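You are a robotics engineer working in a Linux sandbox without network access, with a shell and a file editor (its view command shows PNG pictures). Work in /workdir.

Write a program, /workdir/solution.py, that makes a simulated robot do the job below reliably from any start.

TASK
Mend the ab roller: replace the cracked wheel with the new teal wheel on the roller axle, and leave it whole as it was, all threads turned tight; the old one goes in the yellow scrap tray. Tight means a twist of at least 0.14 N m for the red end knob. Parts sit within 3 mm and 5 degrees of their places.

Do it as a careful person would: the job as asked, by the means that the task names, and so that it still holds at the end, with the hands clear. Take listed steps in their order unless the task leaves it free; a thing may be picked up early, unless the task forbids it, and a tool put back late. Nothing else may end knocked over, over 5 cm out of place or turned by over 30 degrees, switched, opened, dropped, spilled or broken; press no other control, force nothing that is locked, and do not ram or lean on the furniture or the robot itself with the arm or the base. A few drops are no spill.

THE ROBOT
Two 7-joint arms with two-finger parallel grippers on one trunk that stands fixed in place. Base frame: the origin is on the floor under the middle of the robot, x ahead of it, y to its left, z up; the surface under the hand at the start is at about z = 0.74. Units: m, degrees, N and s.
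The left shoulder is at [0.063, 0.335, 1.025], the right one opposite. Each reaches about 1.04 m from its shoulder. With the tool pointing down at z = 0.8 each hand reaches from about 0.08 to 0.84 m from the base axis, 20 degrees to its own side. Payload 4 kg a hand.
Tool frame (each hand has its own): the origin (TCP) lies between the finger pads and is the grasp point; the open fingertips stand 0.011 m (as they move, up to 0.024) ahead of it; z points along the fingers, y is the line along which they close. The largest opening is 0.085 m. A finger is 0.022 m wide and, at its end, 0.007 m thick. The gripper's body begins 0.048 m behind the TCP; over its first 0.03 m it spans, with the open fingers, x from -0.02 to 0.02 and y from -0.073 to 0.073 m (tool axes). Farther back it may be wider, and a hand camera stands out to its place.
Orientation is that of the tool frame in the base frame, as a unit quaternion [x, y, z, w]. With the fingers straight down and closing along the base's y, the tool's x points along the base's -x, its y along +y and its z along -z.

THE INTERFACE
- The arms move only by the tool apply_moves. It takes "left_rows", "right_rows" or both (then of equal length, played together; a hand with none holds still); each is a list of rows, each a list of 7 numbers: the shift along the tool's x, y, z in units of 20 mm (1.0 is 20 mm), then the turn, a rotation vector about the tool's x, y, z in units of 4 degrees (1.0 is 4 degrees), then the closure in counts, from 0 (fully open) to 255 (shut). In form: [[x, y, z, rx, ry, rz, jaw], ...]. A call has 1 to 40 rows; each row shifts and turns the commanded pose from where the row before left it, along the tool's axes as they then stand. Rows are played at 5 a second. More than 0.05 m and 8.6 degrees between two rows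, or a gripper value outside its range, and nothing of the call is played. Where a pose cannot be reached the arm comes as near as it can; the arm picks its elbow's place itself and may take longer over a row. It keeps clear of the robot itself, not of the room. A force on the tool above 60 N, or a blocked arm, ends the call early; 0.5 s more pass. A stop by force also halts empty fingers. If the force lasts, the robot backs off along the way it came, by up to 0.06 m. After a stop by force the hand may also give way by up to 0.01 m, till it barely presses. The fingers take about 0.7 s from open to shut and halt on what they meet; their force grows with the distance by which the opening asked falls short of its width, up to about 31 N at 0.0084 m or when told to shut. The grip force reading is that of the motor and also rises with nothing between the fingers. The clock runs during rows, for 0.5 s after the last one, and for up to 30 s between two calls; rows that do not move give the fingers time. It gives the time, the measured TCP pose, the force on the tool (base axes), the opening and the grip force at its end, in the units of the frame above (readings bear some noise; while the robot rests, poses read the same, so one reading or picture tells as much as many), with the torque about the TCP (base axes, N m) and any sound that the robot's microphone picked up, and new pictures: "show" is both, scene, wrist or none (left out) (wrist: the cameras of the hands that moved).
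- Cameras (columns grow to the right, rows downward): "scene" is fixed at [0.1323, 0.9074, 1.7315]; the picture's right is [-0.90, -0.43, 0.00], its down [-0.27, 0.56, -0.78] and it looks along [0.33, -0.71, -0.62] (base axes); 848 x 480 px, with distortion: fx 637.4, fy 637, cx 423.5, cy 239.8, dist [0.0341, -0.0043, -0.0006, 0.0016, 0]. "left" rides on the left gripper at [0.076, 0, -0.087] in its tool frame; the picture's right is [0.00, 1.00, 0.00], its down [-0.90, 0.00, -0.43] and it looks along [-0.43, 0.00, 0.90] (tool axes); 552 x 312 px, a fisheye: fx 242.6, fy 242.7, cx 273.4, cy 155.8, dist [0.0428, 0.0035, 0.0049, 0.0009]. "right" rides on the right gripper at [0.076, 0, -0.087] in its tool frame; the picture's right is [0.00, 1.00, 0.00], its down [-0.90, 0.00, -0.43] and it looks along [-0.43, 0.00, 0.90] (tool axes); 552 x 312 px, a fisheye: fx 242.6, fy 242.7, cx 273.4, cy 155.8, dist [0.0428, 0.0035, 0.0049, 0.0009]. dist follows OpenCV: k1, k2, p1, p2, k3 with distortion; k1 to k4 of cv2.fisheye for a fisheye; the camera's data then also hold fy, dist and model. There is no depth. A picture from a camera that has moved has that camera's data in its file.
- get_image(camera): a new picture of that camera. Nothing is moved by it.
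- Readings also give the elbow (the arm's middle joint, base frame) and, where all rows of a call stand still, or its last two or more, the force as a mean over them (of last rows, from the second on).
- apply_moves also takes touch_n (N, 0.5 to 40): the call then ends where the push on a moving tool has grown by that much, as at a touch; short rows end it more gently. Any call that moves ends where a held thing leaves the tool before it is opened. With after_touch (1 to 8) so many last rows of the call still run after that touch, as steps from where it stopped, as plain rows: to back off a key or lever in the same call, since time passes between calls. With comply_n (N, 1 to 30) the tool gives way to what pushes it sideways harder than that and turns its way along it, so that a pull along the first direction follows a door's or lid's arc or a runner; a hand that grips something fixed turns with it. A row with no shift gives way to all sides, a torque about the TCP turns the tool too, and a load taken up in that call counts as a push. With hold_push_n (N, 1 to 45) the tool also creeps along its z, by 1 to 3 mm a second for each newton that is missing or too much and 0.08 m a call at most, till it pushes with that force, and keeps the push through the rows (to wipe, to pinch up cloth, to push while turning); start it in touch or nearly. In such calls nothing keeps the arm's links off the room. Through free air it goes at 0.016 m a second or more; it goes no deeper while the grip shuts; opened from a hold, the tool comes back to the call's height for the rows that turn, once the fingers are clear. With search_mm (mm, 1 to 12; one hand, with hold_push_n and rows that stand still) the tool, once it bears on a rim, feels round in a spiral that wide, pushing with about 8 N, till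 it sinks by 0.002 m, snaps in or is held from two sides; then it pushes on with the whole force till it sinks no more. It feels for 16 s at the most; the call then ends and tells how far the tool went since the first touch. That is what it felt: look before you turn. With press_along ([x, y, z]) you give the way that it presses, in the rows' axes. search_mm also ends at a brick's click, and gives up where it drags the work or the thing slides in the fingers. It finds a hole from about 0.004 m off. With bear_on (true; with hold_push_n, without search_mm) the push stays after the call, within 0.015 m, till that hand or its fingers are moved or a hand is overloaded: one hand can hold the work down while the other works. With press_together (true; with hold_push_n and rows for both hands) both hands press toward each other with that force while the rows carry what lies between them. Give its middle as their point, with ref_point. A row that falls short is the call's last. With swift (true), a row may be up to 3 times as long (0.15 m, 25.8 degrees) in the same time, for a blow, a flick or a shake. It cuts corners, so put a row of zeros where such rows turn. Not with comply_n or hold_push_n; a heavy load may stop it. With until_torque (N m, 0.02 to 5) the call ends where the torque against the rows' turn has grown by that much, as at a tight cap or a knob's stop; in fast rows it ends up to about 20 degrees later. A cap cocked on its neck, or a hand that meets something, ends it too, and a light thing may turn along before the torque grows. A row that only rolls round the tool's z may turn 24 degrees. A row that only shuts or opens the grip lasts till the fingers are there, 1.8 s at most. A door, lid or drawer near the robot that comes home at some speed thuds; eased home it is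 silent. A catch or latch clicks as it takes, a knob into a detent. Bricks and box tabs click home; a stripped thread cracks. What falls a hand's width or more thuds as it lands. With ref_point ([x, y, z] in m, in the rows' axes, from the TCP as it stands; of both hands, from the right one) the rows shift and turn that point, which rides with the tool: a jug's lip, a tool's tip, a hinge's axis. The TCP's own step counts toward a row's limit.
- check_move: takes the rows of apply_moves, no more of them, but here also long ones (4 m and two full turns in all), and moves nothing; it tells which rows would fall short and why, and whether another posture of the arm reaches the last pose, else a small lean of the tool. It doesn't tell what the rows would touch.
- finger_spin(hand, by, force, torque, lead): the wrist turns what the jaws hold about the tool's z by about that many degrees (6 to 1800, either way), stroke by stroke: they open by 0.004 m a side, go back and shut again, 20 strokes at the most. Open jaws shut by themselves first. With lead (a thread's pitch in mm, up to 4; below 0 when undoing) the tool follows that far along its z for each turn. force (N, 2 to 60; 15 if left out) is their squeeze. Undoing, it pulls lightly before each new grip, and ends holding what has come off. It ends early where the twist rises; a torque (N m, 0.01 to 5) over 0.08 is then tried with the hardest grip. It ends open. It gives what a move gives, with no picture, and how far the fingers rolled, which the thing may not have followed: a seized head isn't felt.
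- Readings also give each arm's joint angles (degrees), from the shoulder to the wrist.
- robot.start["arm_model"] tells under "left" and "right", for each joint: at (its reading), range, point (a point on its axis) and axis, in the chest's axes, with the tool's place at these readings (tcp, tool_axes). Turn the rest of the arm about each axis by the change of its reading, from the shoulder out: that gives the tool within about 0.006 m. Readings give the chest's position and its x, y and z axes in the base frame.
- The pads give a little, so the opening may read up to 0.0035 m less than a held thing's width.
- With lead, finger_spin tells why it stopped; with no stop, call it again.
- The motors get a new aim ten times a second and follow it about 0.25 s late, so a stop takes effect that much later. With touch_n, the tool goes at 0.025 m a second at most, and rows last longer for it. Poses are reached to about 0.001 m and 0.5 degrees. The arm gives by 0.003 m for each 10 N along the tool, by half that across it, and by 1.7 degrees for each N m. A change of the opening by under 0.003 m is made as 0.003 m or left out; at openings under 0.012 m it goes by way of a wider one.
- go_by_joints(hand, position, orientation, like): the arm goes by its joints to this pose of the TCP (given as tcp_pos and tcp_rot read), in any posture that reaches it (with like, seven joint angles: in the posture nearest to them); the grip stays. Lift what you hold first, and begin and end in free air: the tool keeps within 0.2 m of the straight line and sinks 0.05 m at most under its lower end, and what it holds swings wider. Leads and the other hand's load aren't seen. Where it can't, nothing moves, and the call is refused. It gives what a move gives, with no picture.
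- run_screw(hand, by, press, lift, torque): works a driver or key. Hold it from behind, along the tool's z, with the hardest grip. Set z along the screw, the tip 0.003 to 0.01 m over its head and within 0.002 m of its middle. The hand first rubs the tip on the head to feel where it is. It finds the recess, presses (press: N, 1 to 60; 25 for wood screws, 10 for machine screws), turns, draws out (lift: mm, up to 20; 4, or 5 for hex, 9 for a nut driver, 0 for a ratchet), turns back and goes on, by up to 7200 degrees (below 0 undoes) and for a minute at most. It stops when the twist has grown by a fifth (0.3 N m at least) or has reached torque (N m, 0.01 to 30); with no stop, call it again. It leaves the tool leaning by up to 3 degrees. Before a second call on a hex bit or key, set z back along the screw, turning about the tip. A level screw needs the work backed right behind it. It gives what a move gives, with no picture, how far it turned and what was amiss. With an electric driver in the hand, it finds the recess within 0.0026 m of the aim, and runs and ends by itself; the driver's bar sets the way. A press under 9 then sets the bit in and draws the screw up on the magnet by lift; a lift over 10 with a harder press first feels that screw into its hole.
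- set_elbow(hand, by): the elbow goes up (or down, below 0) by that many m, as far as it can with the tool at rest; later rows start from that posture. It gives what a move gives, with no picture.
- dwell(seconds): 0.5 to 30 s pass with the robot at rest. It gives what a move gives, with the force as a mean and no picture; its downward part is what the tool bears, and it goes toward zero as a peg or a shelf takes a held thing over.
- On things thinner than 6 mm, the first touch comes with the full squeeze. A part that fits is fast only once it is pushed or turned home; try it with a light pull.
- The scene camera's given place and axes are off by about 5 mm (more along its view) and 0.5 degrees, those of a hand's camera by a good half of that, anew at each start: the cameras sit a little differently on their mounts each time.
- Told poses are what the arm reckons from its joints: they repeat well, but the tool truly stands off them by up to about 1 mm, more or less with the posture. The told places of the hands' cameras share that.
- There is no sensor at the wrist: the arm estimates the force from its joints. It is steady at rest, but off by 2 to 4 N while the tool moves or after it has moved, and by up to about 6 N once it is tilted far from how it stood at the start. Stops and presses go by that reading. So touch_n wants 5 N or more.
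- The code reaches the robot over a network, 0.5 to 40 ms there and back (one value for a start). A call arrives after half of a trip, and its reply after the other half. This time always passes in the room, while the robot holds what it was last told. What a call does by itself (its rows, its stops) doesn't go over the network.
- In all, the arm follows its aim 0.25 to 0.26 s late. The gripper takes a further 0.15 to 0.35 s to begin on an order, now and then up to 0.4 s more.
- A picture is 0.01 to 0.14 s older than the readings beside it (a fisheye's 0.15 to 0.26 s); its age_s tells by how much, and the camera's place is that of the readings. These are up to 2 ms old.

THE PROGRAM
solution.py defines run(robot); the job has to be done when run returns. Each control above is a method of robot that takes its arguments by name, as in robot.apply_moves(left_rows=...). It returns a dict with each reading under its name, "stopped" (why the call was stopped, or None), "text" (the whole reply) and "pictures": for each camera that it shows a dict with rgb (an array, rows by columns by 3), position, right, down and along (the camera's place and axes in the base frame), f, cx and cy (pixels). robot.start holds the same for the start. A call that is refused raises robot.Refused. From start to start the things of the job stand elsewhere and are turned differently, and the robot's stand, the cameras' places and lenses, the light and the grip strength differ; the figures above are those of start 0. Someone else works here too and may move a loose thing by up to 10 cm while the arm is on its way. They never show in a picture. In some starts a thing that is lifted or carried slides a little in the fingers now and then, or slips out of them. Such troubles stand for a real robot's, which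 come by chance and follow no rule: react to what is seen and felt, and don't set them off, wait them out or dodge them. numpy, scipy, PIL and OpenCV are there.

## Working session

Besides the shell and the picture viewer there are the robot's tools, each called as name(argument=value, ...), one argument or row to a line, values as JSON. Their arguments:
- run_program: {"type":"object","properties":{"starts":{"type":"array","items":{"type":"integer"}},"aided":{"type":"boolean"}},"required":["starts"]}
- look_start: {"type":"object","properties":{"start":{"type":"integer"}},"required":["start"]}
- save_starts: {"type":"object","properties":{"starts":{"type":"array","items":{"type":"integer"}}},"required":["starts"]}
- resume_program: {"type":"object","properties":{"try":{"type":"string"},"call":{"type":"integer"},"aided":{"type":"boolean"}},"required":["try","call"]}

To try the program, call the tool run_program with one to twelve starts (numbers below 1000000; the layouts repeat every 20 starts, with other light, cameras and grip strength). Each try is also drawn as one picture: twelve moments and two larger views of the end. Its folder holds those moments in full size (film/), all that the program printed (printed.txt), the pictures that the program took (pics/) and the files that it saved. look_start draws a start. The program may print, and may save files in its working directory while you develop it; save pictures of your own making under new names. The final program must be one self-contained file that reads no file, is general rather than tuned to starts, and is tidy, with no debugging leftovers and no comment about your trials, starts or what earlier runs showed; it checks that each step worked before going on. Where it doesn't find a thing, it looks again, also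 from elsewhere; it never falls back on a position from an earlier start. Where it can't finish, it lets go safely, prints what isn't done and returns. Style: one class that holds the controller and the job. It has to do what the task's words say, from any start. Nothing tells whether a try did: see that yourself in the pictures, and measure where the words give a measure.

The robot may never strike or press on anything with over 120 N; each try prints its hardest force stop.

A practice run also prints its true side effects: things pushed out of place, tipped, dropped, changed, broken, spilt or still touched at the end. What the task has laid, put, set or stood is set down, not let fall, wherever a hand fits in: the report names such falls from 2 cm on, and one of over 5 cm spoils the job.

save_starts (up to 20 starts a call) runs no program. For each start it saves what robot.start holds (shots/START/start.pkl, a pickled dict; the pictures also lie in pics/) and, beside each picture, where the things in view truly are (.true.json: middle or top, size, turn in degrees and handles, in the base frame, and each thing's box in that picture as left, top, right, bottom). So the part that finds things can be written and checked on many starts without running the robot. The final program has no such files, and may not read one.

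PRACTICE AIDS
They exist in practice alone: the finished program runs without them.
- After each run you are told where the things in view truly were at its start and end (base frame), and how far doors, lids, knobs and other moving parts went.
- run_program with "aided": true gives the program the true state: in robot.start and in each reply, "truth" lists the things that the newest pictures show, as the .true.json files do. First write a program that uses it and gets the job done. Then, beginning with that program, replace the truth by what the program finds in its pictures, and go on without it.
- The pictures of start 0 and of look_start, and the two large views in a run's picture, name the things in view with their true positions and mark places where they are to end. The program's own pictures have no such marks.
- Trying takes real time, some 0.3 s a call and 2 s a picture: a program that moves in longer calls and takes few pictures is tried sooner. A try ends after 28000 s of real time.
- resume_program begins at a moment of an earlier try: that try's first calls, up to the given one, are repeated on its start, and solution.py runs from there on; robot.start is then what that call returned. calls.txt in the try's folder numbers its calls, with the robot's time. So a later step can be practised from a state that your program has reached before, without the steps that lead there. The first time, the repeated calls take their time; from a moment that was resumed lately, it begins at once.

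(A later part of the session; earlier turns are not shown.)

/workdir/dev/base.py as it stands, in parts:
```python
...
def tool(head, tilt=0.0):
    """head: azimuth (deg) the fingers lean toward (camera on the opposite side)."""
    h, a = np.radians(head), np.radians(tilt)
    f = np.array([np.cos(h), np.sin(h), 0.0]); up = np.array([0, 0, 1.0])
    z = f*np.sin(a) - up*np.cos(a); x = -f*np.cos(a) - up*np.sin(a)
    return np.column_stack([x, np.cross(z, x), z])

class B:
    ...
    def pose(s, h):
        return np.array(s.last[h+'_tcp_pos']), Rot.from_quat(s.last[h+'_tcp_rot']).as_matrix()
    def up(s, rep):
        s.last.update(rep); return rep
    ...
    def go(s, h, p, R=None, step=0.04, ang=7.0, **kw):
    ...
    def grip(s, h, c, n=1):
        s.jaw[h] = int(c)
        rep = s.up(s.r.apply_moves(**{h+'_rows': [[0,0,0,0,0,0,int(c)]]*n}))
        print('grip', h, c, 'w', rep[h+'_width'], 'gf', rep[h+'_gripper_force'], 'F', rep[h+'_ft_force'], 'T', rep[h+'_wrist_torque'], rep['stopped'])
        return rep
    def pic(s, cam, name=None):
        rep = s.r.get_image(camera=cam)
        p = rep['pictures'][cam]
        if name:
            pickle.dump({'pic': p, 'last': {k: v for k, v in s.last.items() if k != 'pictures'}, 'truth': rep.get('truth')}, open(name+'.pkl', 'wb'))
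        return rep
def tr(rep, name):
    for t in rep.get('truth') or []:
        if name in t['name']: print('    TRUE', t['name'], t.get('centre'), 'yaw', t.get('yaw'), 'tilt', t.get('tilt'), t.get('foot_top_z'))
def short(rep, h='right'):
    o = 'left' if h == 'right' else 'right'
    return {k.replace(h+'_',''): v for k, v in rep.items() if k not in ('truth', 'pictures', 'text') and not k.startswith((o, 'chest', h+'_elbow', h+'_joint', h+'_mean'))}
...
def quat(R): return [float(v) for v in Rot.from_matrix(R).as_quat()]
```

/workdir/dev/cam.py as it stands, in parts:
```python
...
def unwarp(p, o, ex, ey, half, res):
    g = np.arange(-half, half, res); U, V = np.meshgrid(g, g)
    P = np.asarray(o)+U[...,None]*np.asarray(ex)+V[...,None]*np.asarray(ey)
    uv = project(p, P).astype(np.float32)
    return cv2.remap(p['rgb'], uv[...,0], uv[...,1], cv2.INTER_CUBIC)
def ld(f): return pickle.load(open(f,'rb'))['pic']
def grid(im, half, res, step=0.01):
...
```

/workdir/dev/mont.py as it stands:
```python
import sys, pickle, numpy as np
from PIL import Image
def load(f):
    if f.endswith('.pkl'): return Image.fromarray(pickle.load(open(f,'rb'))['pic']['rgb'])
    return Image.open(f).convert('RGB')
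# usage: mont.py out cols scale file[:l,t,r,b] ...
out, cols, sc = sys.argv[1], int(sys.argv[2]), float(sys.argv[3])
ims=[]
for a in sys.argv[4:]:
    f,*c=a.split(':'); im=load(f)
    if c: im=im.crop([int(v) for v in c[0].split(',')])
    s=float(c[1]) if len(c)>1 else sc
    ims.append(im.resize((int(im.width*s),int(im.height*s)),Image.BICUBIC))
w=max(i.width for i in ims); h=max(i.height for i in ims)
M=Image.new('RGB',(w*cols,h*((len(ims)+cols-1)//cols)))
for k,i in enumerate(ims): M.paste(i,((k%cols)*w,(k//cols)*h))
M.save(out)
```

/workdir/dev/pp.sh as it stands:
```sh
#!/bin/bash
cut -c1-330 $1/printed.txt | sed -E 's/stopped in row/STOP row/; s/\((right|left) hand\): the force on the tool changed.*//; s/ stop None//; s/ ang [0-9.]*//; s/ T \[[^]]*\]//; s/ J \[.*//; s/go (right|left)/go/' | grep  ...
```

run_program(
  starts=[1,4,13],
  aided=true,
)

```text
start 1: the program ran to its end; ended at 69 s after 52 calls; force stops 0; side effects: none; picture: runs/008_start1/film.png
truly, at the start (base frame, m): teal wheel middle [0.506, 0.21, 0.765], turned 156.0 degrees; orange spacer middle [0.49, -0.07, 0.885], turned -90.0 degrees; teal wheel middle [0.49, -0.07, 0.909], turned -90.0 degrees; white collar middle [0.49, -0.07, 0.932], turned -90.0 degrees; black grip middle [0.49, -0.07, 0.98], turned -90.0 degrees; red end knob middle [0.49, -0.07, 1.033], turned -90.0 degrees; cracked wheel middle [0.49, -0.07, 0.861], turned -90.0 degrees; scrap top [0.5, -0.285, 0.752], turned -90.0 degrees; roller axle middle [0.49, -0.07, 0.894], turned -90.0 degrees
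truly, at the end (base frame, m): teal wheel middle [0.506, 0.21, 0.765], turned 156.0 degrees; orange spacer middle [0.49, -0.07, 0.885], turned -180.0 degrees; teal wheel middle [0.49, -0.07, 0.909], turned -180.0 degrees; white collar middle [0.49, -0.07, 0.932], turned -180.0 degrees; black grip middle [0.49, -0.07, 0.98], turned -180.0 degrees; red end knob middle [0.49, -0.071, 1.033], turned -135.0 degrees; cracked wheel middle [0.49, -0.07, 0.861], turned -180.0 degrees; scrap top [0.5, -0.285, 0.752], turned -90.0 degrees; roller axle middle [0.49, -0.071, 0.894], turned 180.0 degrees; repair stand middle [0.49, -0.07, 0.773], turned -90.0 degrees; ab roller board middle [0.44, -0.07, 0.744], turned -90.0 degrees; leaflet middle [0.715, -0.07, 0.873], turned -90.0 degrees; yellow scrap tray middle [0.5, -0.285, 0.762], turned -90.0 degrees
p right 125 w 0.0435 gf 0.1 F [-0.3, -1.2, 0.6] T [0.12, -0.05, -0.04] None
grip right 255 w 0.0327 gf 37.7 F [-0.6, -1.4, 1.1] T [0.11, -0.03, -0.03] None
TURN 20 10 thr 0.25 went 19.5 Tz -0.03 0.06  [('llar', -159.0), ('knob', -160.0), ('axle', -160.0)]
grip right 125 w 0.0435 gf 0.0 F [-0.4, 0.4, -0.5] T [-0.12, -0.03, -0.05] None
grip right 255 w 0.0327 gf 37.7 F [-0.7, 0.3, -0.2] T [-0.1, -0.02, -0.07] None
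TURN 20 10 thr 0.32 went 19.5 Tz -0.07 0.03  [('llar', -179.0), ('knob', -180.0), ('axle', -180.0)]
grip right 125 w 0.0435 gf 0.0 F [-0.6, -1.6, 0.3] T [0.08, -0.26, -0.07] None
grip right 255 w 0.0327 gf 38.1 F [-1.5, -0.5, 2.7] T [0.2, -0.15, 0.0] None
TURN 48 2 thr None went 47.5 Tz 0.0 -0.03  [('llar', 133.0), ('knob', 133.0), ('axle', 133.0)]
grip right 125 w 0.0435 gf 0.1 F [0.6, -1.3, 1.4] T [0.01, 0.05, -0.13] None
grip right 255 w 0.0327 gf 38.0 F [0.4, -0.9, 1.6] T [0.03, 0.01, -0.13] None
TURN -20 10 thr 0.08 went -1.3 Tz -0.13 -0.14 stopped in row 3 (right hand): the torque grew by the amount asked; the commanded pose is  [('llar', 134.0), ('knob', 133.0), ('axle', 133.0)]
grip right 125 w 0.0435 gf 0.1 F [0.3, -2.5, 1.1] T [0.17, -0.01, -0.15] None
grip right 255 w 0.0327 gf 37.1 F [0.0, -2.1, 1.6] T [0.14, -0.03, -0.15] None
TURN -20 10 thr 0.14 went -3.9 Tz -0.15 -0.12 stopped in row 3 (right hand): the torque grew by the amount asked; the commanded pose is  [('llar', 138.0), ('knob', 137.0), ('axle', 137.0)]
grip right 125 w 0.0435 gf 0.1 F [0.7, -1.5, 0.8] T [0.06, 0.08, -0.13] None
grip right 255 w 0.0327 gf 37.7 F [0.6, -1.4, 1.1] T [0.1, 0.07, -0.12] None
TURN -20 10 thr 0.2 went -19.6 Tz -0.12 -0.16  [('llar', 157.0), ('knob', 157.0), ('axle', 156.0)]
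grip right 125 w 0.0435 gf 0.1 F [-0.6, -0.8, 0.6] T [-0.13, -0.09, -0.05] None
grip right 255 w 0.0327 gf 37.4 F [-0.8, -0.7, 0.9] T [-0.14, -0.11, -0.03] None
TURN -20 10 thr 0.3 went -19.4 Tz -0.03 -0.29  [('llar', 177.0), ('knob', 176.0), ('axle', 176.0)]
grip right 125 w 0.0435 gf 0.0 F [-0.7, -1.3, -1.3] T [0.09, -0.13, -0.1] None
grip right 255 w 0.0327 gf 37.8 F [-0.9, -1.1, -1.2] T [0.07, -0.12, -0.08] None
TURN -48 2 thr None went -48.3 Tz -0.08 -0.17  [('llar', -179.0), ('knob', -135.0), ('axle', 180.0)]
TURN -20 10 thr 0.04 went -0.2 Tz -0.17 -0.21 stopped in row 2 (right hand): the torque grew by the amount asked; the commanded pose is  [('llar', -179.0), ('knob', -135.0), ('axle', 180.0)]
grip right 100 w 0.0516 gf 0.0 F [1.9, 0.2, -0.3] T [-0.16, 0.17, -0.21] None

start 4: the program ran to its end; ended at 65 s after 52 calls; force stops 0; side effects: none; picture: runs/008_start4/film.png
truly, at the start (base frame, m): teal wheel middle [0.414, 0.105, 0.765], turned -171.0 degrees; orange spacer middle [0.49, -0.12, 0.885], turned -90.0 degrees; teal wheel middle [0.49, -0.12, 0.909], turned -90.0 degrees; white collar middle [0.49, -0.12, 0.932], turned -90.0 degrees; black grip middle [0.49, -0.12, 0.98], turned -90.0 degrees; red end knob middle [0.49, -0.12, 1.033], turned -90.0 degrees; cracked wheel middle [0.49, -0.12, 0.861], turned -90.0 degrees; scrap top [0.5, -0.335, 0.752], turned -90.0 degrees; roller axle middle [0.49, -0.12, 0.894], turned -90.0 degrees
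truly, at the end (base frame, m): teal wheel middle [0.414, 0.105, 0.765], turned -171.0 degrees; orange spacer middle [0.49, -0.12, 0.885], turned 178.0 degrees; teal wheel middle [0.49, -0.12, 0.909], turned 178.0 degrees; white collar middle [0.49, -0.12, 0.932], turned 178.0 degrees; black grip middle [0.49, -0.12, 0.98], turned 178.0 degrees; red end knob middle [0.49, -0.121, 1.033], turned -137.0 degrees; cracked wheel middle [0.49, -0.12, 0.861], turned 178.0 degrees; scrap top [0.5, -0.335, 0.752], turned -90.0 degrees; roller axle middle [0.49, -0.121, 0.894], turned 178.0 degrees; repair stand middle [0.49, -0.12, 0.773], turned -90.0 degrees; ab roller board middle [0.44, -0.12, 0.744], turned -90.0 degrees; leaflet middle [0.715, -0.12, 0.873], turned -90.0 degrees; yellow scrap tray middle [0.5, -0.335, 0.762], turned -90.0 degrees
21, 0.02, 0.05] None
grip right 255 w 0.0327 gf 31.2 F [-0.1, 1.0, -0.5] T [-0.22, 0.1, 0.05] None
TURN 20 10 thr 0.25 went 19.9 Tz 0.05 0.0  [('llar', -158.0), ('knob', -159.0), ('axle', -159.0)]
grip right 125 w 0.0435 gf 0.1 F [0.5, -0.4, -1.1] T [-0.05, 0.24, -0.02] None
grip right 255 w 0.0327 gf 31.4 F [0.4, -0.4, -0.9] T [-0.05, 0.24, -0.02] None
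TURN 20 10 thr 0.32 went 20.0 Tz -0.02 0.22  [('llar', -178.0), ('knob', -178.0), ('axle', -178.0)]
grip right 125 w 0.0435 gf 0.1 F [0.5, 0.4, -0.5] T [-0.2, 0.2, 0.12] None
grip right 255 w 0.0327 gf 30.9 F [0.2, 0.6, -0.4] T [-0.2, 0.21, 0.12] None
TURN 48 2 thr None went 48.0 Tz 0.12 0.16  [('llar', 133.0), ('knob', 133.0), ('axle', 133.0)]
grip right 125 w 0.0435 gf 0.0 F [0.3, -0.8, -0.7] T [-0.01, 0.08, 0.11] None
grip right 255 w 0.0327 gf 30.7 F [-0.2, -0.1, 1.2] T [-0.1, 0.07, 0.12] None
TURN -20 10 thr 0.08 went -0.8 Tz 0.12 0.01 stopped in row 2 (right hand): the torque grew by the amount asked; the commanded pose is  [('llar', 134.0), ('knob', 134.0), ('axle', 134.0)]
grip right 125 w 0.0435 gf 0.1 F [0.2, 0.1, -0.2] T [-0.14, 0.18, -0.02] None
grip right 255 w 0.0327 gf 31.1 F [0.1, 0.8, 0.2] T [-0.19, 0.19, -0.02] None
TURN -20 10 thr 0.14 went -8.5 Tz -0.02 0.08 stopped in row 5 (right hand): the torque grew by the amount asked; the commanded pose is  [('llar', 143.0), ('knob', 143.0), ('axle', 143.0)]
grip right 125 w 0.0435 gf 0.1 F [0.6, 0.3, -1.2] T [-0.17, 0.25, 0.05] None
grip right 255 w 0.0327 gf 30.8 F [0.5, 0.4, -0.9] T [-0.14, 0.25, 0.05] None
TURN -20 10 thr 0.2 went -5.1 Tz 0.05 0.03 stopped in row 4 (right hand): the torque grew by the amount asked; the commanded pose is  [('llar', 148.0), ('knob', 148.0), ('axle', 148.0)]
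grip right 125 w 0.0435 gf 0.1 F [0.9, -0.3, -0.2] T [-0.05, 0.3, 0.02] None
grip right 255 w 0.0327 gf 31.1 F [0.8, -0.1, -0.1] T [-0.05, 0.31, 0.02] None
TURN -20 10 thr 0.3 went -19.8 Tz 0.02 -0.13  [('llar', 167.0), ('knob', 168.0), ('axle', 167.0)]
grip right 125 w 0.0435 gf 0.1 F [0.2, 0.1, 0.6] T [-0.21, 0.26, 0.03] None
grip right 255 w 0.0327 gf 30.9 F [0.0, 0.1, 0.9] T [-0.19, 0.27, 0.04] None
TURN -48 2 thr None went -48.3 Tz 0.04 0.08  [('llar', 178.0), ('knob', -144.0), ('axle', 177.0)]
TURN -20 10 thr 0.04 went -6.8 Tz 0.08 0.05 stopped in row 5 (right hand): the torque grew by the amount asked; the commanded pose is  [('llar', 178.0), ('knob', -137.0), ('axle', 178.0)]
grip right 100 w 0.0516 gf 0.0 F [0.1, 1.1, -0.5] T [-0.3, 0.22, 0.02] None

start 13: the program ran to its end; ended at 60 s after 52 calls; force stops 0; side effects: none; picture: runs/008_start13/film.png
truly, at the start (base frame, m): teal wheel middle [0.465, 0.117, 0.765], turned 71.0 degrees; orange spacer middle [0.49, -0.07, 0.885], turned -90.0 degrees; teal wheel middle [0.49, -0.07, 0.909], turned -90.0 degrees; white collar middle [0.49, -0.07, 0.932], turned -90.0 degrees; black grip middle [0.49, -0.07, 0.98], turned -90.0 degrees; red end knob middle [0.49, -0.07, 1.033], turned -90.0 degrees; cracked wheel middle [0.49, -0.07, 0.861], turned -90.0 degrees; scrap top [0.5, -0.285, 0.752], turned -90.0 degrees; roller axle middle [0.49, -0.07, 0.894], turned -90.0 degrees; yellow scrap tray middle [0.5, -0.285, 0.762], turned -90.0 degrees
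truly, at the end (base frame, m): teal wheel middle [0.465, 0.117, 0.765], turned 71.0 degrees; teal wheel middle [0.49, -0.071, 0.909], turned -162.0 degrees; white collar middle [0.49, -0.071, 0.932], turned -162.0 degrees; black grip middle [0.49, -0.071, 0.98], turned -162.0 degrees; red end knob middle [0.49, -0.07, 1.033], turned -154.0 degrees; cracked wheel middle [0.49, -0.071, 0.861], turned -162.0 degrees; scrap top [0.5, -0.285, 0.752], turned -90.0 degrees; roller axle middle [0.49, -0.07, 0.894], turned -162.0 degrees; repair stand middle [0.49, -0.07, 0.773], turned -90.0 degrees; ab roller board middle [0.44, -0.07, 0.744], turned -90.0 degrees; leaflet middle [0.715, -0.07, 0.873], turned -90.0 degrees; yellow scrap tray middle [0.5, -0.285, 0.762], turned -90.0 degrees
 None
grip right 255 w 0.0327 gf 32.6 F [1.0, 0.5, 0.9] T [0.04, 0.12, 0.03] None
TURN 20 10 thr 0.25 went 19.9 Tz 0.03 -0.04  [('llar', -164.0), ('knob', -164.0), ('axle', -164.0)]
grip right 125 w 0.0435 gf 0.0 F [0.0, 0.9, 0.9] T [-0.04, -0.02, -0.07] None
grip right 255 w 0.0327 gf 32.7 F [0.0, 0.9, 1.0] T [-0.05, -0.04, -0.08] None
TURN 20 10 thr 0.32 went 19.8 Tz -0.08 0.04  [('llar', 176.0), ('knob', 176.0), ('axle', 176.0)]
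grip right 125 w 0.0435 gf 0.1 F [-0.9, -0.3, -1.5] T [0.14, -0.16, -0.08] None
grip right 255 w 0.0327 gf 33.0 F [-0.7, -0.4, -1.3] T [0.11, -0.16, -0.09] None
TURN 48 2 thr None went 48.1 Tz -0.09 0.11  [('llar', 128.0), ('knob', 128.0), ('axle', 128.0)]
grip right 125 w 0.0435 gf 0.0 F [-0.3, -0.1, -0.2] T [0.0, -0.18, 0.02] None
grip right 255 w 0.0327 gf 32.2 F [0.0, -0.1, 0.1] T [-0.03, -0.16, 0.02] None
TURN -20 10 thr 0.08 went -1.5 Tz 0.02 -0.01 stopped in row 3 (right hand): the torque grew by the amount asked; the commanded pose is  [('llar', 130.0), ('knob', 129.0), ('axle', 129.0)]
grip right 125 w 0.0435 gf 0.0 F [0.3, 0.4, -1.2] T [0.05, -0.06, -0.02] None
grip right 255 w 0.0327 gf 32.6 F [0.9, 0.0, -0.9] T [0.07, -0.01, 0.01] None
TURN -20 10 thr 0.14 went -4.0 Tz 0.01 0.06 stopped in row 4 (right hand): the torque grew by the amount asked; the commanded pose is  [('llar', 133.0), ('knob', 133.0), ('axle', 133.0)]
grip right 125 w 0.0435 gf 0.1 F [0.5, 1.7, 0.3] T [-0.19, -0.05, 0.03] None
grip right 255 w 0.0327 gf 32.9 F [0.9, 1.8, 0.8] T [-0.19, -0.03, 0.05] None
TURN -20 10 thr 0.2 went -4.1 Tz 0.05 -0.01 stopped in row 3 (right hand): the torque grew by the amount asked; the commanded pose is  [('llar', 138.0), ('knob', 137.0), ('axle', 137.0)]
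grip right 125 w 0.0435 gf 0.0 F [0.4, -0.3, 0.5] T [0.17, 0.13, -0.03] None
grip right 255 w 0.0327 gf 32.8 F [0.5, 0.1, 0.9] T [0.09, 0.11, -0.05] None
TURN -20 10 thr 0.3 went -19.8 Tz -0.05 -0.02  [('llar', 157.0), ('knob', 157.0), ('axle', 157.0)]
grip right 125 w 0.0435 gf 0.1 F [1.9, -0.9, 0.7] T [0.32, 0.36, 0.03] None
grip right 255 w 0.0327 gf 32.3 F [1.9, -0.9, 0.8] T [0.29, 0.33, 0.01] None
TURN -48 2 thr None went -48.0 Tz 0.01 -0.27  [('llar', -162.0), ('knob', -155.0), ('axle', -162.0)]
TURN -20 10 thr 0.04 went -0.8 Tz -0.27 -0.04 stopped in row 2 (right hand): the torque grew by the amount asked; the commanded pose is  [('llar', -162.0), ('knob', -154.0), ('axle', -162.0)]
grip right 100 w 0.0516 gf 0.1 F [0.5, 0.9, 0.7] T [-0.12, -0.01, -0.02] None
```

```bash
cd /workdir; for d in $(ls -d runs/* | tail -3); do echo $d; grep TURN $d/printed.txt | sed 's/stopped in row//; s/(right hand)//' | cut -c1-230; grep "grip right 255" $d/printed.txt | head -1; ls -la --time-style=full-iso $d/solution.py | awk '{print $7}'; done
```

```text
runs/008_start1
TURN 20 10 thr 0.06 went 20.0 Tz -0.05 -0.08  [('llar', -110.0), ('knob', -110.0), ('axle', -110.0)]
TURN 20 10 thr 0.12 went 8.2 Tz -0.14 -0.08  6 : the torque grew by the amount asked; the commanded pose is  [('llar', -118.0), ('knob', -118.0), ('axle', -118.0)]
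TURN 20 10 thr 0.16 went 8.1 Tz -0.06 -0.05  5 : the torque grew by the amount asked; the commanded pose is  [('llar', -126.0), ('knob', -126.0), ('axle', -126.0)]
TURN 20 10 thr 0.2 went 14.3 Tz -0.01 -0.04  8 : the torque grew by the amount asked; the commanded pose is  [('llar', -140.0), ('knob', -140.0), ('axle', -140.0)]
TURN 20 10 thr 0.25 went 19.5 Tz -0.03 0.06  [('llar', -159.0), ('knob', -160.0), ('axle', -160.0)]
TURN 20 10 thr 0.32 went 19.5 Tz -0.07 0.03  [('llar', -179.0), ('knob', -180.0), ('axle', -180.0)]
TURN 48 2 thr None went 47.5 Tz 0.0 -0.03  [('llar', 133.0), ('knob', 133.0), ('axle', 133.0)]
TURN -20 10 thr 0.08 went -1.3 Tz -0.13 -0.14  3 : the torque grew by the amount asked; the commanded pose is  [('llar', 134.0), ('knob', 133.0), ('axle', 133.0)]
TURN -20 10 thr 0.14 went -3.9 Tz -0.15 -0.12  3 : the torque grew by the amount asked; the commanded pose is  [('llar', 138.0), ('knob', 137.0), ('axle', 137.0)]
TURN -20 10 thr 0.2 went -19.6 Tz -0.12 -0.16  [('llar', 157.0), ('knob', 157.0), ('axle', 156.0)]
TURN -20 10 thr 0.3 went -19.4 Tz -0.03 -0.29  [('llar', 177.0), ('knob', 176.0), ('axle', 176.0)]
TURN -48 2 thr None went -48.3 Tz -0.08 -0.17  [('llar', -179.0), ('knob', -135.0), ('axle', 180.0)]
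TURN -20 10 thr 0.04 went -0.2 Tz -0.17 -0.21  2 : the torque grew by the amount asked; the commanded pose is  [('llar', -179.0), ('knob', -135.0), ('axle', 180.0)]
grip right 255 w 0.0327 gf 36.7 F [-0.7, 0.5, -0.8] T [-0.16, -0.14, -0.05] None
09:03:08.457923104
runs/008_start13
TURN 20 10 thr 0.06 went 0.1 Tz -0.07 -0.02  2 : the torque grew by the amount asked; the commanded pose is  [('llar', -90.0), ('knob', -90.0), ('axle', -90.0)]
TURN 20 10 thr 0.12 went 20.0 Tz 0.04 0.07  [('llar', -110.0), ('knob', -110.0), ('axle', -110.0)]
TURN 20 10 thr 0.16 went 20.1 Tz 0.0 -0.06  [('llar', -130.0), ('knob', -130.0), ('axle', -130.0)]
TURN 20 10 thr 0.2 went 14.5 Tz -0.09 0.0  8 : the torque grew by the amount asked; the commanded pose is  [('llar', -145.0), ('knob', -145.0), ('axle', -145.0)]
TURN 20 10 thr 0.25 went 19.9 Tz 0.03 -0.04  [('llar', -164.0), ('knob', -164.0), ('axle', -164.0)]
TURN 20 10 thr 0.32 went 19.8 Tz -0.08 0.04  [('llar', 176.0), ('knob', 176.0), ('axle', 176.0)]
TURN 48 2 thr None went 48.1 Tz -0.09 0.11  [('llar', 128.0), ('knob', 128.0), ('axle', 128.0)]
TURN -20 10 thr 0.08 went -1.5 Tz 0.02 -0.01  3 : the torque grew by the amount asked; the commanded pose is  [('llar', 130.0), ('knob', 129.0), ('axle', 129.0)]
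TURN -20 10 thr 0.14 went -4.0 Tz 0.01 0.06  4 : the torque grew by the amount asked; the commanded pose is  [('llar', 133.0), ('knob', 133.0), ('axle', 133.0)]
TURN -20 10 thr 0.2 went -4.1 Tz 0.05 -0.01  3 : the torque grew by the amount asked; the commanded pose is  [('llar', 138.0), ('knob', 137.0), ('axle', 137.0)]
TURN -20 10 thr 0.3 went -19.8 Tz -0.05 -0.02  [('llar', 157.0), ('knob', 157.0), ('axle', 157.0)]
TURN -48 2 thr None went -48.0 Tz 0.01 -0.27  [('llar', -162.0), ('knob', -155.0), ('axle', -162.0)]
TURN -20 10 thr 0.04 went -0.8 Tz -0.27 -0.04  2 : the torque grew by the amount asked; the commanded pose is  [('llar', -162.0), ('knob', -154.0), ('axle', -162.0)]
grip right 255 w 0.0327 gf 33.0 F [0.7, 0.7, 1.3] T [-0.04, 0.07, -0.07] None
09:03:09.207167580
runs/008_start4
TURN 20 10 thr 0.06 went 0.7 Tz 0.12 0.13  2 : the torque grew by the amount asked; the commanded pose is  [('llar', -91.0), ('knob', -91.0), ('axle', -91.0)]
TURN 20 10 thr 0.12 went 7.8 Tz 0.14 0.08  5 : the torque grew by the amount asked; the commanded pose is  [('llar', -98.0), ('knob', -98.0), ('axle', -98.0)]
TURN 20 10 thr 0.16 went 20.0 Tz 0.11 0.2  [('llar', -118.0), ('knob', -118.0), ('axle', -118.0)]
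TURN 20 10 thr 0.2 went 19.9 Tz 0.17 0.1  [('llar', -138.0), ('knob', -138.0), ('axle', -138.0)]
TURN 20 10 thr 0.25 went 19.9 Tz 0.05 0.0  [('llar', -158.0), ('knob', -159.0), ('axle', -159.0)]
TURN 20 10 thr 0.32 went 20.0 Tz -0.02 0.22  [('llar', -178.0), ('knob', -178.0), ('axle', -178.0)]
TURN 48 2 thr None went 48.0 Tz 0.12 0.16  [('llar', 133.0), ('knob', 133.0), ('axle', 133.0)]
TURN -20 10 thr 0.08 went -0.8 Tz 0.12 0.01  2 : the torque grew by the amount asked; the commanded pose is  [('llar', 134.0), ('knob', 134.0), ('axle', 134.0)]
TURN -20 10 thr 0.14 went -8.5 Tz -0.02 0.08  5 : the torque grew by the amount asked; the commanded pose is  [('llar', 143.0), ('knob', 143.0), ('axle', 143.0)]
TURN -20 10 thr 0.2 went -5.1 Tz 0.05 0.03  4 : the torque grew by the amount asked; the commanded pose is  [('llar', 148.0), ('knob', 148.0), ('axle', 148.0)]
TURN -20 10 thr 0.3 went -19.8 Tz 0.02 -0.13  [('llar', 167.0), ('knob', 168.0), ('axle', 167.0)]
TURN -48 2 thr None went -48.3 Tz 0.04 0.08  [('llar', 178.0), ('knob', -144.0), ('axle', 177.0)]
TURN -20 10 thr 0.04 went -6.8 Tz 0.08 0.05  5 : the torque grew by the amount asked; the commanded pose is  [('llar', 178.0), ('knob', -137.0), ('axle', 178.0)]
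grip right 255 w 0.0327 gf 30.4 F [-0.3, 0.4, 0.1] T [-0.18, 0.28, 0.12] None
09:03:09.758531140
```

```bash
cd /workdir; cat > dev/kin.py <<'EOF'
import numpy as np, pickle
from scipy.spatial.transform import Rotation as Rot
from scipy.optimize import least_squares
st = pickle.load(open('/workdir/shots/0/start.pkl','rb'))
CH = np.array(st['chest position'])
def fk(h, q):
    m = st['arm_model'][h]; R = np.eye(3); t = np.zeros(3); pts = []
    for i in range(7):
        p = np.array(m['point'][i]); pts.append(R@p+t+CH)
        Ri = Rot.from_rotvec(np.array(m['axis'][i])*np.radians(q[i]-m['at'][i])).as_matrix()
        t = t + R@(p-Ri@p); R = R@Ri
    return R@np.array(m['tcp'])+t+CH, R@np.array(m['tool_axes']).T, pts
LIM = np.array(st['arm_model']['left']['range'])
def ik(h, p, R, like, w=0.002):
    def f(q):
        a, A, _ = fk(h, q)
        return np.r_[(a-p)*1000, np.degrees(Rot.from_matrix(A.T@R).as_rotvec())*3, w*(q-like)]
    r = least_squares(f, np.clip(like, LIM[:,0]+1, LIM[:,1]-1), bounds=(LIM[:,0], LIM[:,1]))
    return r.x, np.linalg.norm(r.fun[:6])
def sols(h, p, R, n=60, seed=0):
    g = np.random.default_rng(seed); out = []
    for _ in range(n):
        q, e = ik(h, p, R, g.uniform(LIM[:,0], LIM[:,1]))
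        if e < 0.5: out.append(q)
    return out
def margin(q): return np.minimum(q-LIM[:,0], LIM[:,1]-q).min()
EOF
cat > /tmp/k.py <<'EOF'
import sys; sys.path.insert(0,'/workdir/dev')
from kin import *; from base import tool
np.set_printoptions(precision=0, suppress=True, linewidth=150)
for h, A, head in (('left',(0.49,-0.07),-35),('left',(0.64,-0.02),-35),('right',(0.49,0.03),30)):
    R = tool(head+180, -85); p = np.array([*A,0.816])-R[:,2]*0.01
    print(h,A)
    S = [(q, fk(h,q)[2][3]) for q in sols(h,p,R,70)]
    S = [s for s in S if s[1][2]>0.9 and margin(s[0])>5]
    for q,e in sorted(S,key=lambda s:-s[1][2])[:9]: print('  ',q,'m %.0f'%margin(q),'elbow',[round(float(v),2) for v in e])
EOF
python3 /tmp/k.py
```

```text
left (0.49, -0.07)
   [  52.   76.    0.  129.  -18. -109.   -8.] m 8 elbow [0.32, 0.01, 1.13]
   [  47.   76.   -5.  129.  -15. -110.   -1.] m 7 elbow [0.34, 0.03, 1.13]
   [ 70.  78.  21. 130. -27. -99. -31.] m 15 elbow [0.2, -0.06, 1.11]
   [ 71.  78.  21. 130. -27. -99. -31.] m 15 elbow [0.2, -0.06, 1.11]
   [ 81.  84.  34. 130. 149.  91. 135.] m 15 elbow [0.13, -0.08, 1.07]
   [ 90.  90.  44. 130. -32. -84. -56.] m 15 elbow [0.07, -0.09, 1.02]
   [ 96.  96.  52. 130. 148.  77. 113.] m 15 elbow [0.02, -0.09, 0.97]
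   [   8.  101.  -53.  128.   21. -107.   67.] m 10 elbow [0.47, 0.28, 0.95]
   [102. 104.  60. 131. 150.  70. 101.] m 14 elbow [-0.02, -0.07, 0.92]
left (0.64, -0.02)
   [ 23.  72.  -6. 115.  10. -91.   7.] m 26 elbow [0.43, 0.18, 1.15]
   [ 22.  72.  -7. 115.  10. -91.   8.] m 26 elbow [0.43, 0.19, 1.15]
   [ 21.  73.  -8. 115.  11. -91.   9.] m 26 elbow [0.44, 0.19, 1.15]
   [ 18.  73. -12. 115.  12. -90.  12.] m 27 elbow [0.44, 0.21, 1.15]
   [-166.  -73.  168.  116.   16.  -90.   13.] m 7 elbow [0.45, 0.21, 1.15]
   [ 44.  74.  21. 116.  -1. -93. -20.] m 24 elbow [0.36, 0.05, 1.14]
   [ 48.  75.  26. 116.  -3. -93. -25.] m 24 elbow [0.34, 0.03, 1.13]
   [  9.  76. -23. 115.  16. -87.  25.] m 30 elbow [0.46, 0.27, 1.13]
   [   8.   77.  -25.  115. -163.   87. -154.] m 12 elbow [0.47, 0.28, 1.12]
right (0.49, 0.03)
   [  72.   80.   21.  133.  -33. -100.  -35.] m 12 elbow [0.2, 0.06, 1.09]
   [ 81.  85.  32. 133. 144.  92. 134.] m 12 elbow [0.13, 0.08, 1.06]
   [ 89.  90.  41. 134. -36. -85. -57.] m 11 elbow [0.08, 0.09, 1.02]
   [ 96.  97.  49. 134. 144.  77. 112.] m 11 elbow [0.02, 0.09, 0.97]
   [101. 102.  55. 134. -34. -71. -76.] m 11 elbow [-0.01, 0.07, 0.93]
   [102. 104.  57. 134. 147.  69. 101.] m 11 elbow [-0.02, 0.07, 0.92]
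```

```bash
cd /workdir; cat > /tmp/k.py <<'EOF'
import sys; sys.path.insert(0,'/workdir/dev')
from kin import *; from base import tool
np.set_printoptions(precision=0, suppress=True, linewidth=170)
h='left'
for like in ([-10,75,-30,125,40,-85,30],):
 for A in ((0.49,-0.12),(0.49,0.03),(0.54,0.08),(0.64,-0.07)):
  for head in (-45,-60,-75,-90,-110):
    R = tool(head+180, -83); p = np.array([*A,0.816])-R[:,2]*0.01
    q,e = ik(h,p,R,np.array(like,float),0.003)
    q2,e2 = ik(h,p-R[:,2]*0.1+[0,0,0.1],R,q,0.003)
    print(A,head,q,'e %.1f m %.0f'%(e,margin(q)),'elbow',[round(float(v),2) for v in fk(h,q)[2][3]], 'pre e %.1f m %.0f'%(e2,margin(q2)), q2)
EOF
python3 /tmp/k.py
```

```text
(0.49, -0.12) -45 [ 16.  85. -39. 124.  14. -96.  44.] e 0.0 m 21 elbow [0.46, 0.22, 1.07] pre e 19.0 m 0 [   1.  118.  -86.  145.   20. -101.  110.]
(0.49, -0.12) -60 [  8.  79. -31. 122.  34. -78.  36.] e 0.0 m 23 elbow [0.47, 0.28, 1.11] pre e 0.0 m 1 [ -3.  63. -33. 144.  35. -81.  36.]
(0.49, -0.12) -75 [  3.  75. -26. 113.  58. -64.  18.] e 0.0 m 32 elbow [0.47, 0.31, 1.14] pre e 0.0 m 17 [-10.  57. -25. 128.  68. -64.  10.]
(0.49, -0.12) -90 [  8.  72. -14.  99.  81. -68.  -7.] e 0.0 m 46 elbow [0.46, 0.28, 1.16] pre e 0.0 m 36 [ -3.  55. -10. 109.  91. -74. -16.]
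(0.49, -0.12) -110 [ 16.  75.   1.  75.  96. -87. -29.] e 0.0 m 30 elbow [0.45, 0.22, 1.13] pre e 0.0 m 21 [  8.  64.   5.  77. 103. -96. -37.]
(0.49, 0.03) -45 [ -4.  86. -25. 138.  38. -99.  46.] e 0.0 m 7 elbow [0.48, 0.36, 1.06] pre e 48.2 m 0 [-64. 122. -80. 145. -16. -30. 135.]
(0.49, 0.03) -60 [-12.  77. -19. 130.  57. -79.  33.] e 0.0 m 15 elbow [0.46, 0.42, 1.12] pre e 0.0 m 0 [-47.  70. -43. 145.  62. -50.  39.]
(0.49, 0.03) -75 [-11.  72. -12. 118.  79. -73.  11.] e 0.0 m 27 elbow [0.45, 0.41, 1.16] pre e 0.0 m 18 [-22.  53.  -6. 127.  94. -78.  -1.]
(0.49, 0.03) -90 [ -4.  70.  -2. 103.  94. -81.  -7.] e 0.0 m 36 elbow [0.45, 0.36, 1.17] pre e 0.0 m 26 [-13.  55.   3. 106. 105. -91. -17.]
(0.49, 0.03) -110 [  5.  74.   8.  81. 106. -97. -22.] e 0.0 m 20 elbow [0.46, 0.3, 1.14] pre e 0.0 m 8 [  -3.   64.   11.   76.  111. -109.  -32.]
(0.54, 0.08) -45 [-13.  80. -21. 133.  45. -88.  37.] e 0.0 m 12 elbow [0.46, 0.43, 1.1] pre e 19.0 m 0 [-66. 109. -80. 145.  -8. -33. 117.]
(0.54, 0.08) -60 [-17.  73. -15. 122.  67. -75.  19.] e 0.0 m 23 elbow [0.44, 0.45, 1.15] pre e 0.0 m 11 [-30.  54. -10. 134.  82. -76.   9.]
(0.54, 0.08) -75 [-12.  70.  -5. 109.  86. -78.  -1.] e 0.0 m 36 elbow [0.45, 0.42, 1.17] pre e 0.0 m 30 [-22.  53.   0. 115.  98. -85. -12.]
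(0.54, 0.08) -90 [ -6.  72.   4.  93.  98. -88. -15.] e 0.0 m 29 elbow [0.46, 0.38, 1.16] pre e 0.0 m 19 [-14.  59.   8.  93. 106. -98. -25.]
(0.54, 0.08) -110 [   1.   78.   12.   68.  105. -105.  -29.] e 0.0 m 12 elbow [0.47, 0.33, 1.11] pre e 0.0 m 0 [  -7.   70.   14.   60.  108. -117.  -40.]
(0.64, -0.07) -45 [  3.  78. -32. 109.  26. -70.  30.] e 0.0 m 36 elbow [0.47, 0.32, 1.12] pre e 0.0 m 13 [ -6.  61. -35. 132.  24. -75.  31.]
(0.64, -0.07) -60 [ -2.  75. -26. 101.  52. -59.  11.] e 0.0 m 44 elbow [0.47, 0.35, 1.13] pre e 0.0 m 26 [-14.  58. -27. 119.  57. -60.   7.]
(0.64, -0.07) -75 [  3.  74. -13.  87.  75. -65. -15.] e 0.0 m 52 elbow [0.46, 0.32, 1.14] pre e 0.0 m 45 [ -7.  57. -10. 100.  83. -70. -21.]
(0.64, -0.07) -90 [  8.  77.   0.  69.  87. -80. -34.] e 0.0 m 37 elbow [0.47, 0.28, 1.12] pre e 0.0 m 29 [  0.  64.   3.  76.  94. -88. -40.]
(0.64, -0.07) -110 [  11.   92.   13.   26.   89. -100.  -60.] e 0.0 m 17 elbow [0.47, 0.26, 1.0] pre e 0.0 m 8 [   3.   86.   13.   20.   90. -109.  -71.]
```

```bash
cd /workdir; cat >> dev/base.py <<'EOF'
_log = open('log.txt', 'w')
def print(*a):
    _log.write(' '.join(str(v) for v in a)+'\n'); _log.flush()
EOF
sed -i 's#$1/printed.txt#$1/log.txt#' dev/pp.sh
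cat > dev/e7.py <<'EOF'
def run(robot):
    b = B(robot); h = 'right'
    A = np.array([t['centre'] for t in robot.start['truth'] if 'knob' in t['name']][0])*[1, 1, 0]
    b.go(h, [0.40, -0.15, 1.10], tool(0))
    rep = b.up(robot.go_by_joints(hand='left', position=[0.40, 0.03, 1.17], orientation=quat(tool(-90, 80)), like=[-10, 30, 0, 100, 80, 70, -110])); print(short(rep, 'left'), rep['left_joint angles'])
    b.pic('left', 'side0'); b.grip(h, 140); b.pic('left', 'side1')
    b.go(h, [0.40, -0.15, 1.10], tool(-90)); b.pic('left', 'side2')
    b.go(h, [0.42, -0.2, 1.10], tool(-20))
    R = tool(-65+180, -85); p = A+Z*0.817-R[:, 2]*0.010
    q = p-R[:, 2]*0.11
    rep = b.up(robot.go_by_joints(hand='left', position=list(q+Z*0.1), orientation=quat(R), like=[-10, 60, -20, 130, 60, -70, 20])); print(short(rep, 'left'), rep['left_joint angles'], rep['left_elbow'])
    b.jaw['left'] = 90
    b.go('left', q+Z*0.02, R); b.pic('left', 'h0')
    b.go('left', p-R[:, 2]*0.07, R, step=0.005, touch_n=8)
    b.go('left', p, R, step=0.005, touch_n=8); b.pic('left', 'h1'); b.pic('scene', 'h1s')
    b.grip('left', 255); tr(b.pic('left'), 'axle'); print(b.last['left_elbow'])
    b.jaw[h] = 100
    b.go(h, A+Z*1.08, tool(-20))
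    b.go(h, A+Z*1.046, tool(-20), step=0.01); b.pic('scene', 'h2s')
    def yaws():
        return [(t['name'][-4:], t['yaw'], t['centre'][2]) for t in b.pic('right')['truth'] if any(k in t['name'] for k in ('knob', 'collar'))]
    def turn(deg, n, thr=None):
        R0 = b.pose(h)[1]; T0 = b.last['right_wrist_torque'][2]
        rep = b.up(robot.apply_moves(right_rows=[[0, 0, 0, 0, 0, deg/n/4, 255]]*n, **({'until_torque': thr} if thr else {})))
        print('TURN', deg, n, 'thr', thr, 'went %.1f' % np.degrees(Rot.from_matrix(R0.T@b.pose(h)[1]).as_rotvec()[2]), 'Tz', T0, rep['right_wrist_torque'][2], 'L', rep['left_wrist_torque'][2], (rep['stopped'] or '')[:30], yaws(), [(k, v) for k, v in rep.items() if 'sound' in k or 'heard' in k])
    b.grip(h, 255)
    turn(-30, 5)
    for i in range(24): turn(5, 2)
    turn(-30, 5); turn(-30, 5); turn(-30, 5)
    b.grip(h, 100)
EOF
cat dev/base.py dev/e7.py > solution.py
```

```text
(no output)
```

run_program(
  starts=[7],
  aided=true,
)

```text
start 7: the program ran to its end; ended at 71 s after 78 calls; force stops 0; side effects: ab axle is still touched; picture: runs/009_start7/film.png
truly, at the start (base frame, m): teal wheel middle [0.502, 0.22, 0.765], turned 25.0 degrees; orange spacer middle [0.49, -0.07, 0.885], turned -90.0 degrees; teal wheel middle [0.49, -0.07, 0.909], turned -90.0 degrees; white collar middle [0.49, -0.07, 0.932], turned -90.0 degrees; black grip middle [0.49, -0.07, 0.98], turned -90.0 degrees; red end knob middle [0.49, -0.07, 1.033], turned -90.0 degrees; cracked wheel middle [0.49, -0.07, 0.861], turned -90.0 degrees; scrap top [0.5, -0.285, 0.752], turned -90.0 degrees; roller axle middle [0.49, -0.07, 0.894], turned -90.0 degrees; repair stand middle [0.49, -0.07, 0.773],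 turned -90.0 degrees; ab roller board middle [0.44, -0.07, 0.744], turned -90.0 degrees
truly, at the end (base frame, m): teal wheel middle [0.502, 0.22, 0.765], turned 25.0 degrees; orange spacer middle [0.49, -0.07, 0.885], turned -139.0 degrees; teal wheel middle [0.49, -0.07, 0.909], turned -139.0 degrees; white collar middle [0.49, -0.07, 0.932], turned -146.0 degrees; black grip middle [0.49, -0.07, 0.98], turned -147.0 degrees; red end knob middle [0.49, -0.07, 1.033], turned -90.0 degrees; cracked wheel middle [0.49, -0.07, 0.861], turned -139.0 degrees; scrap top [0.5, -0.285, 0.752], turned -90.0 degrees; roller axle middle [0.49, -0.07, 0.894], turned -178.0 degrees; repair stand middle [0.49, -0.07, 0.773], turned -90.0 degrees; ab roller board middle [0.44, -0.07, 0.744], turned -90.0 degrees; leaflet middle [0.715, -0.07, 0.873], turned -90.0 degrees; yellow scrap tray middle [0.5, -0.285, 0.762], turned -90.0 degrees
```

```bash
cd /workdir; d=$(ls -d runs/* | tail -1); dev/pp.sh $d | sed -E "s/'tcp_rot': \[[^]]*\], //; s/'wrist_torque': \[[^]]*\], //; s/thr None//" | cut -c1-200; cd $d; python3 -c "
import sys; sys.path.insert(0,'/workdir/dev')
from cam import *
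from PIL import Image
g=lambda im:(255*(im/255.)**0.5).astype(np.uint8)
out=[grid(g(unwarp(ld(f),[0.40,-0.15,1.18],[1,0,0],[0,0,-1],0.12,0.0004)),0.12,0.0004,0.02) for f in ('side1.pkl','side2.pkl')]
print(ld('side1.pkl')['position'])
Image.fromarray(np.hstack(out)).save('/tmp/a.png')
"; python3 /workdir/dev/mont.py /tmp/b.png 2 1 h0.pkl h2s.pkl:150,100,750,412; python3 /workdir/dev/mont.py /tmp/m.png 1 1 /tmp/a.png /tmp/b.png
```

```text
go [ 0.4  -0.15  1.1 ] err [ 0.5 -0.3 -0.9] F [-0.3, 2.4, -1.8] w 0.0853
{'stopped': None, 't': 12.5, 'tcp_pos': [0.3999, 0.03, 1.1703], 'ft_force': [2.9, 1.4, -0.2], 'width': 0.0853, 'gripper_force': 0.0} [122.6, -33.5, 102.2, 118.7, -63.6, 50.7, -59.3]
grip right 140 w 0.0381 gf 0.1 F [0.6, 2.2, -1.7] None
go [ 0.4  -0.15  1.1 ] err [-0.1  0.4 -0.7] F [0.6, 1.4, -0.8] w 0.0381
go [ 0.42 -0.2   1.1 ] err [ 0.  -0.7  0.7] F [1.0, 1.9, -1.3] w 0.0381
{'stopped': None, 't': 27.6, 'tcp_pos': [0.4396, 0.0385, 0.9275], 'ft_force': [1.6, 3.0, -0.1], 'width': 0.0853, 'gripper_force': 0.1} [-14.4, 61.0, -22.1, 141.4, 60.3, -76.4, 26.7] [0.414, 0.427, 1.2
go [0.4395 0.0383 0.8475] err [ 0.4 -0.4 -0.6] F [-0.2, 2.2, -0.1] w 0.0551
go [0.4563 0.0022 0.824 ] err [0.3 0.3 0.2] F [0.8, 2.2, 1.0] w 0.0551
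go [ 0.4858 -0.061   0.8179] err [ 0.6 -0.1  0.2] F [0.8, 3.6, -0.2] w 0.0551
grip left 255 w 0.0296 gf 39.3 F [0.8, 4.0, -0.3] None
    TRUE roller axle [0.49, -0.07, 0.894] yaw -87.0 tilt 0 [0.753, 1.034]
[0.4721, 0.346, 1.1081]
go [ 0.49 -0.07  1.08] err [ 0.5 -0.1  0. ] F [1.8, 1.5, -0.8] w 0.052
go [ 0.49  -0.07   1.046] err [-0.4  0.3 -0.3] F [-0.1, 1.6, -2.5] w 0.052
grip right 255 w 0.0326 gf 38.8 F [-0.3, 1.5, -2.2] None
TURN -30 5  went -30.0 Tz 0.0 -0.02 L -0.15  [('llar', -55.0, 0.932), ('knob', -60.0, 1.033)] []
TURN 5 2  went 4.7 Tz -0.02 0.12 L -0.39  [('llar', -55.0, 0.932), ('knob', -65.0, 1.033)] []
TURN 5 2  went 4.9 Tz 0.12 0.0 L -0.44  [('llar', -55.0, 0.932), ('knob', -70.0, 1.033)] []
TURN 5 2  went 5.2 Tz 0.0 0.25 L -0.48  [('llar', -55.0, 0.932), ('knob', -75.0, 1.033)] []
TURN 5 2  went 4.9 Tz 0.25 0.2 L -0.53  [('llar', -55.0, 0.932), ('knob', -80.0, 1.033)] []
TURN 5 2  went 4.8 Tz 0.2 0.13 L -0.54  [('llar', -55.0, 0.932), ('knob', -85.0, 1.033)] []
TURN 5 2  went 4.6 Tz 0.13 0.41 L -0.63  [('llar', -56.0, 0.932), ('knob', -89.0, 1.033)] []
TURN 5 2  went 4.8 Tz 0.41 0.66 L -0.83  [('llar', -61.0, 0.932), ('knob', -94.0, 1.033)] []
TURN 5 2  went 4.7 Tz 0.66 0.7 L -0.87  [('llar', -66.0, 0.932), ('knob', -99.0, 1.033)] []
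TURN 5 2  went 5.2 Tz 0.7 0.54 L -0.78  [('llar', -71.0, 0.932), ('knob', -104.0, 1.033)] []
TURN 5 2  went 5.0 Tz 0.54 0.43 L -0.61  [('llar', -76.0, 0.932), ('knob', -109.0, 1.033)] []
TURN 5 2  went 4.7 Tz 0.43 0.68 L -0.81  [('llar', -81.0, 0.932), ('knob', -113.0, 1.033)] []
TURN 5 2  went 5.4 Tz 0.68 0.57 L -0.88  [('llar', -86.0, 0.932), ('knob', -119.0, 1.033)] []
TURN 5 2  went 5.2 Tz 0.57 0.33 L -0.73  [('llar', -92.0, 0.932), ('knob', -124.0, 1.033)] []
TURN 5 2  went 4.6 Tz 0.33 0.45 L -0.94  [('llar', -96.0, 0.932), ('knob', -129.0, 1.033)] []
TURN 5 2  went 4.9 Tz 0.45 0.58 L -1.09  [('llar', -101.0, 0.932), ('knob', -133.0, 1.033)] []
TURN 5 2  went 5.2 Tz 0.58 0.39 L -0.87  [('llar', -106.0, 0.932), ('knob', -139.0, 1.033)] []
TURN 5 2  went 5.1 Tz 0.39 0.32 L -0.52  [('llar', -111.0, 0.932), ('knob', -144.0, 1.033)] []
TURN 5 2  went 4.8 Tz 0.32 0.59 L -0.74  [('llar', -116.0, 0.932), ('knob', -149.0, 1.033)] []
TURN 5 2  went 5.1 Tz 0.59 0.61 L -0.72  [('llar', -121.0, 0.932), ('knob', -154.0, 1.033)] []
TURN 5 2  went 5.2 Tz 0.61 0.48 L -0.65  [('llar', -126.0, 0.932), ('knob', -159.0, 1.033)] []
TURN 5 2  went 4.9 Tz 0.48 0.49 L -0.56  [('llar', -131.0, 0.932), ('knob', -164.0, 1.033)] []
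TURN 5 2  went 4.7 Tz 0.49 0.62 L -0.65  [('llar', -136.0, 0.932), ('knob', -169.0, 1.033)] []
TURN 5 2  went 5.3 Tz 0.62 0.68 L -0.55  [('llar', -141.0, 0.932), ('knob', -174.0, 1.033)] []
TURN 5 2  went 5.2 Tz 0.68 0.4 L -0.42  [('llar', -146.0, 0.932), ('knob', -179.0, 1.033)] []
TURN -30 5  went -29.4 Tz 0.4 -0.03 L -0.4  [('llar', -146.0, 0.932), ('knob', -150.0, 1.033)] []
TURN -30 5  went -29.9 Tz -0.03 -0.09 L -0.39  [('llar', -146.0, 0.932), ('knob', -120.0, 1.033)] []
TURN -30 5  went -30.2 Tz -0.09 -0.02 L -0.38  [('llar', -146.0, 0.932), ('knob', -90.0, 1.033)] []
grip right 100 w 0.0517 gf 0.1 F [0.1, 0.7, -2.1] None
[0.4006 0.1293 1.1113]
```

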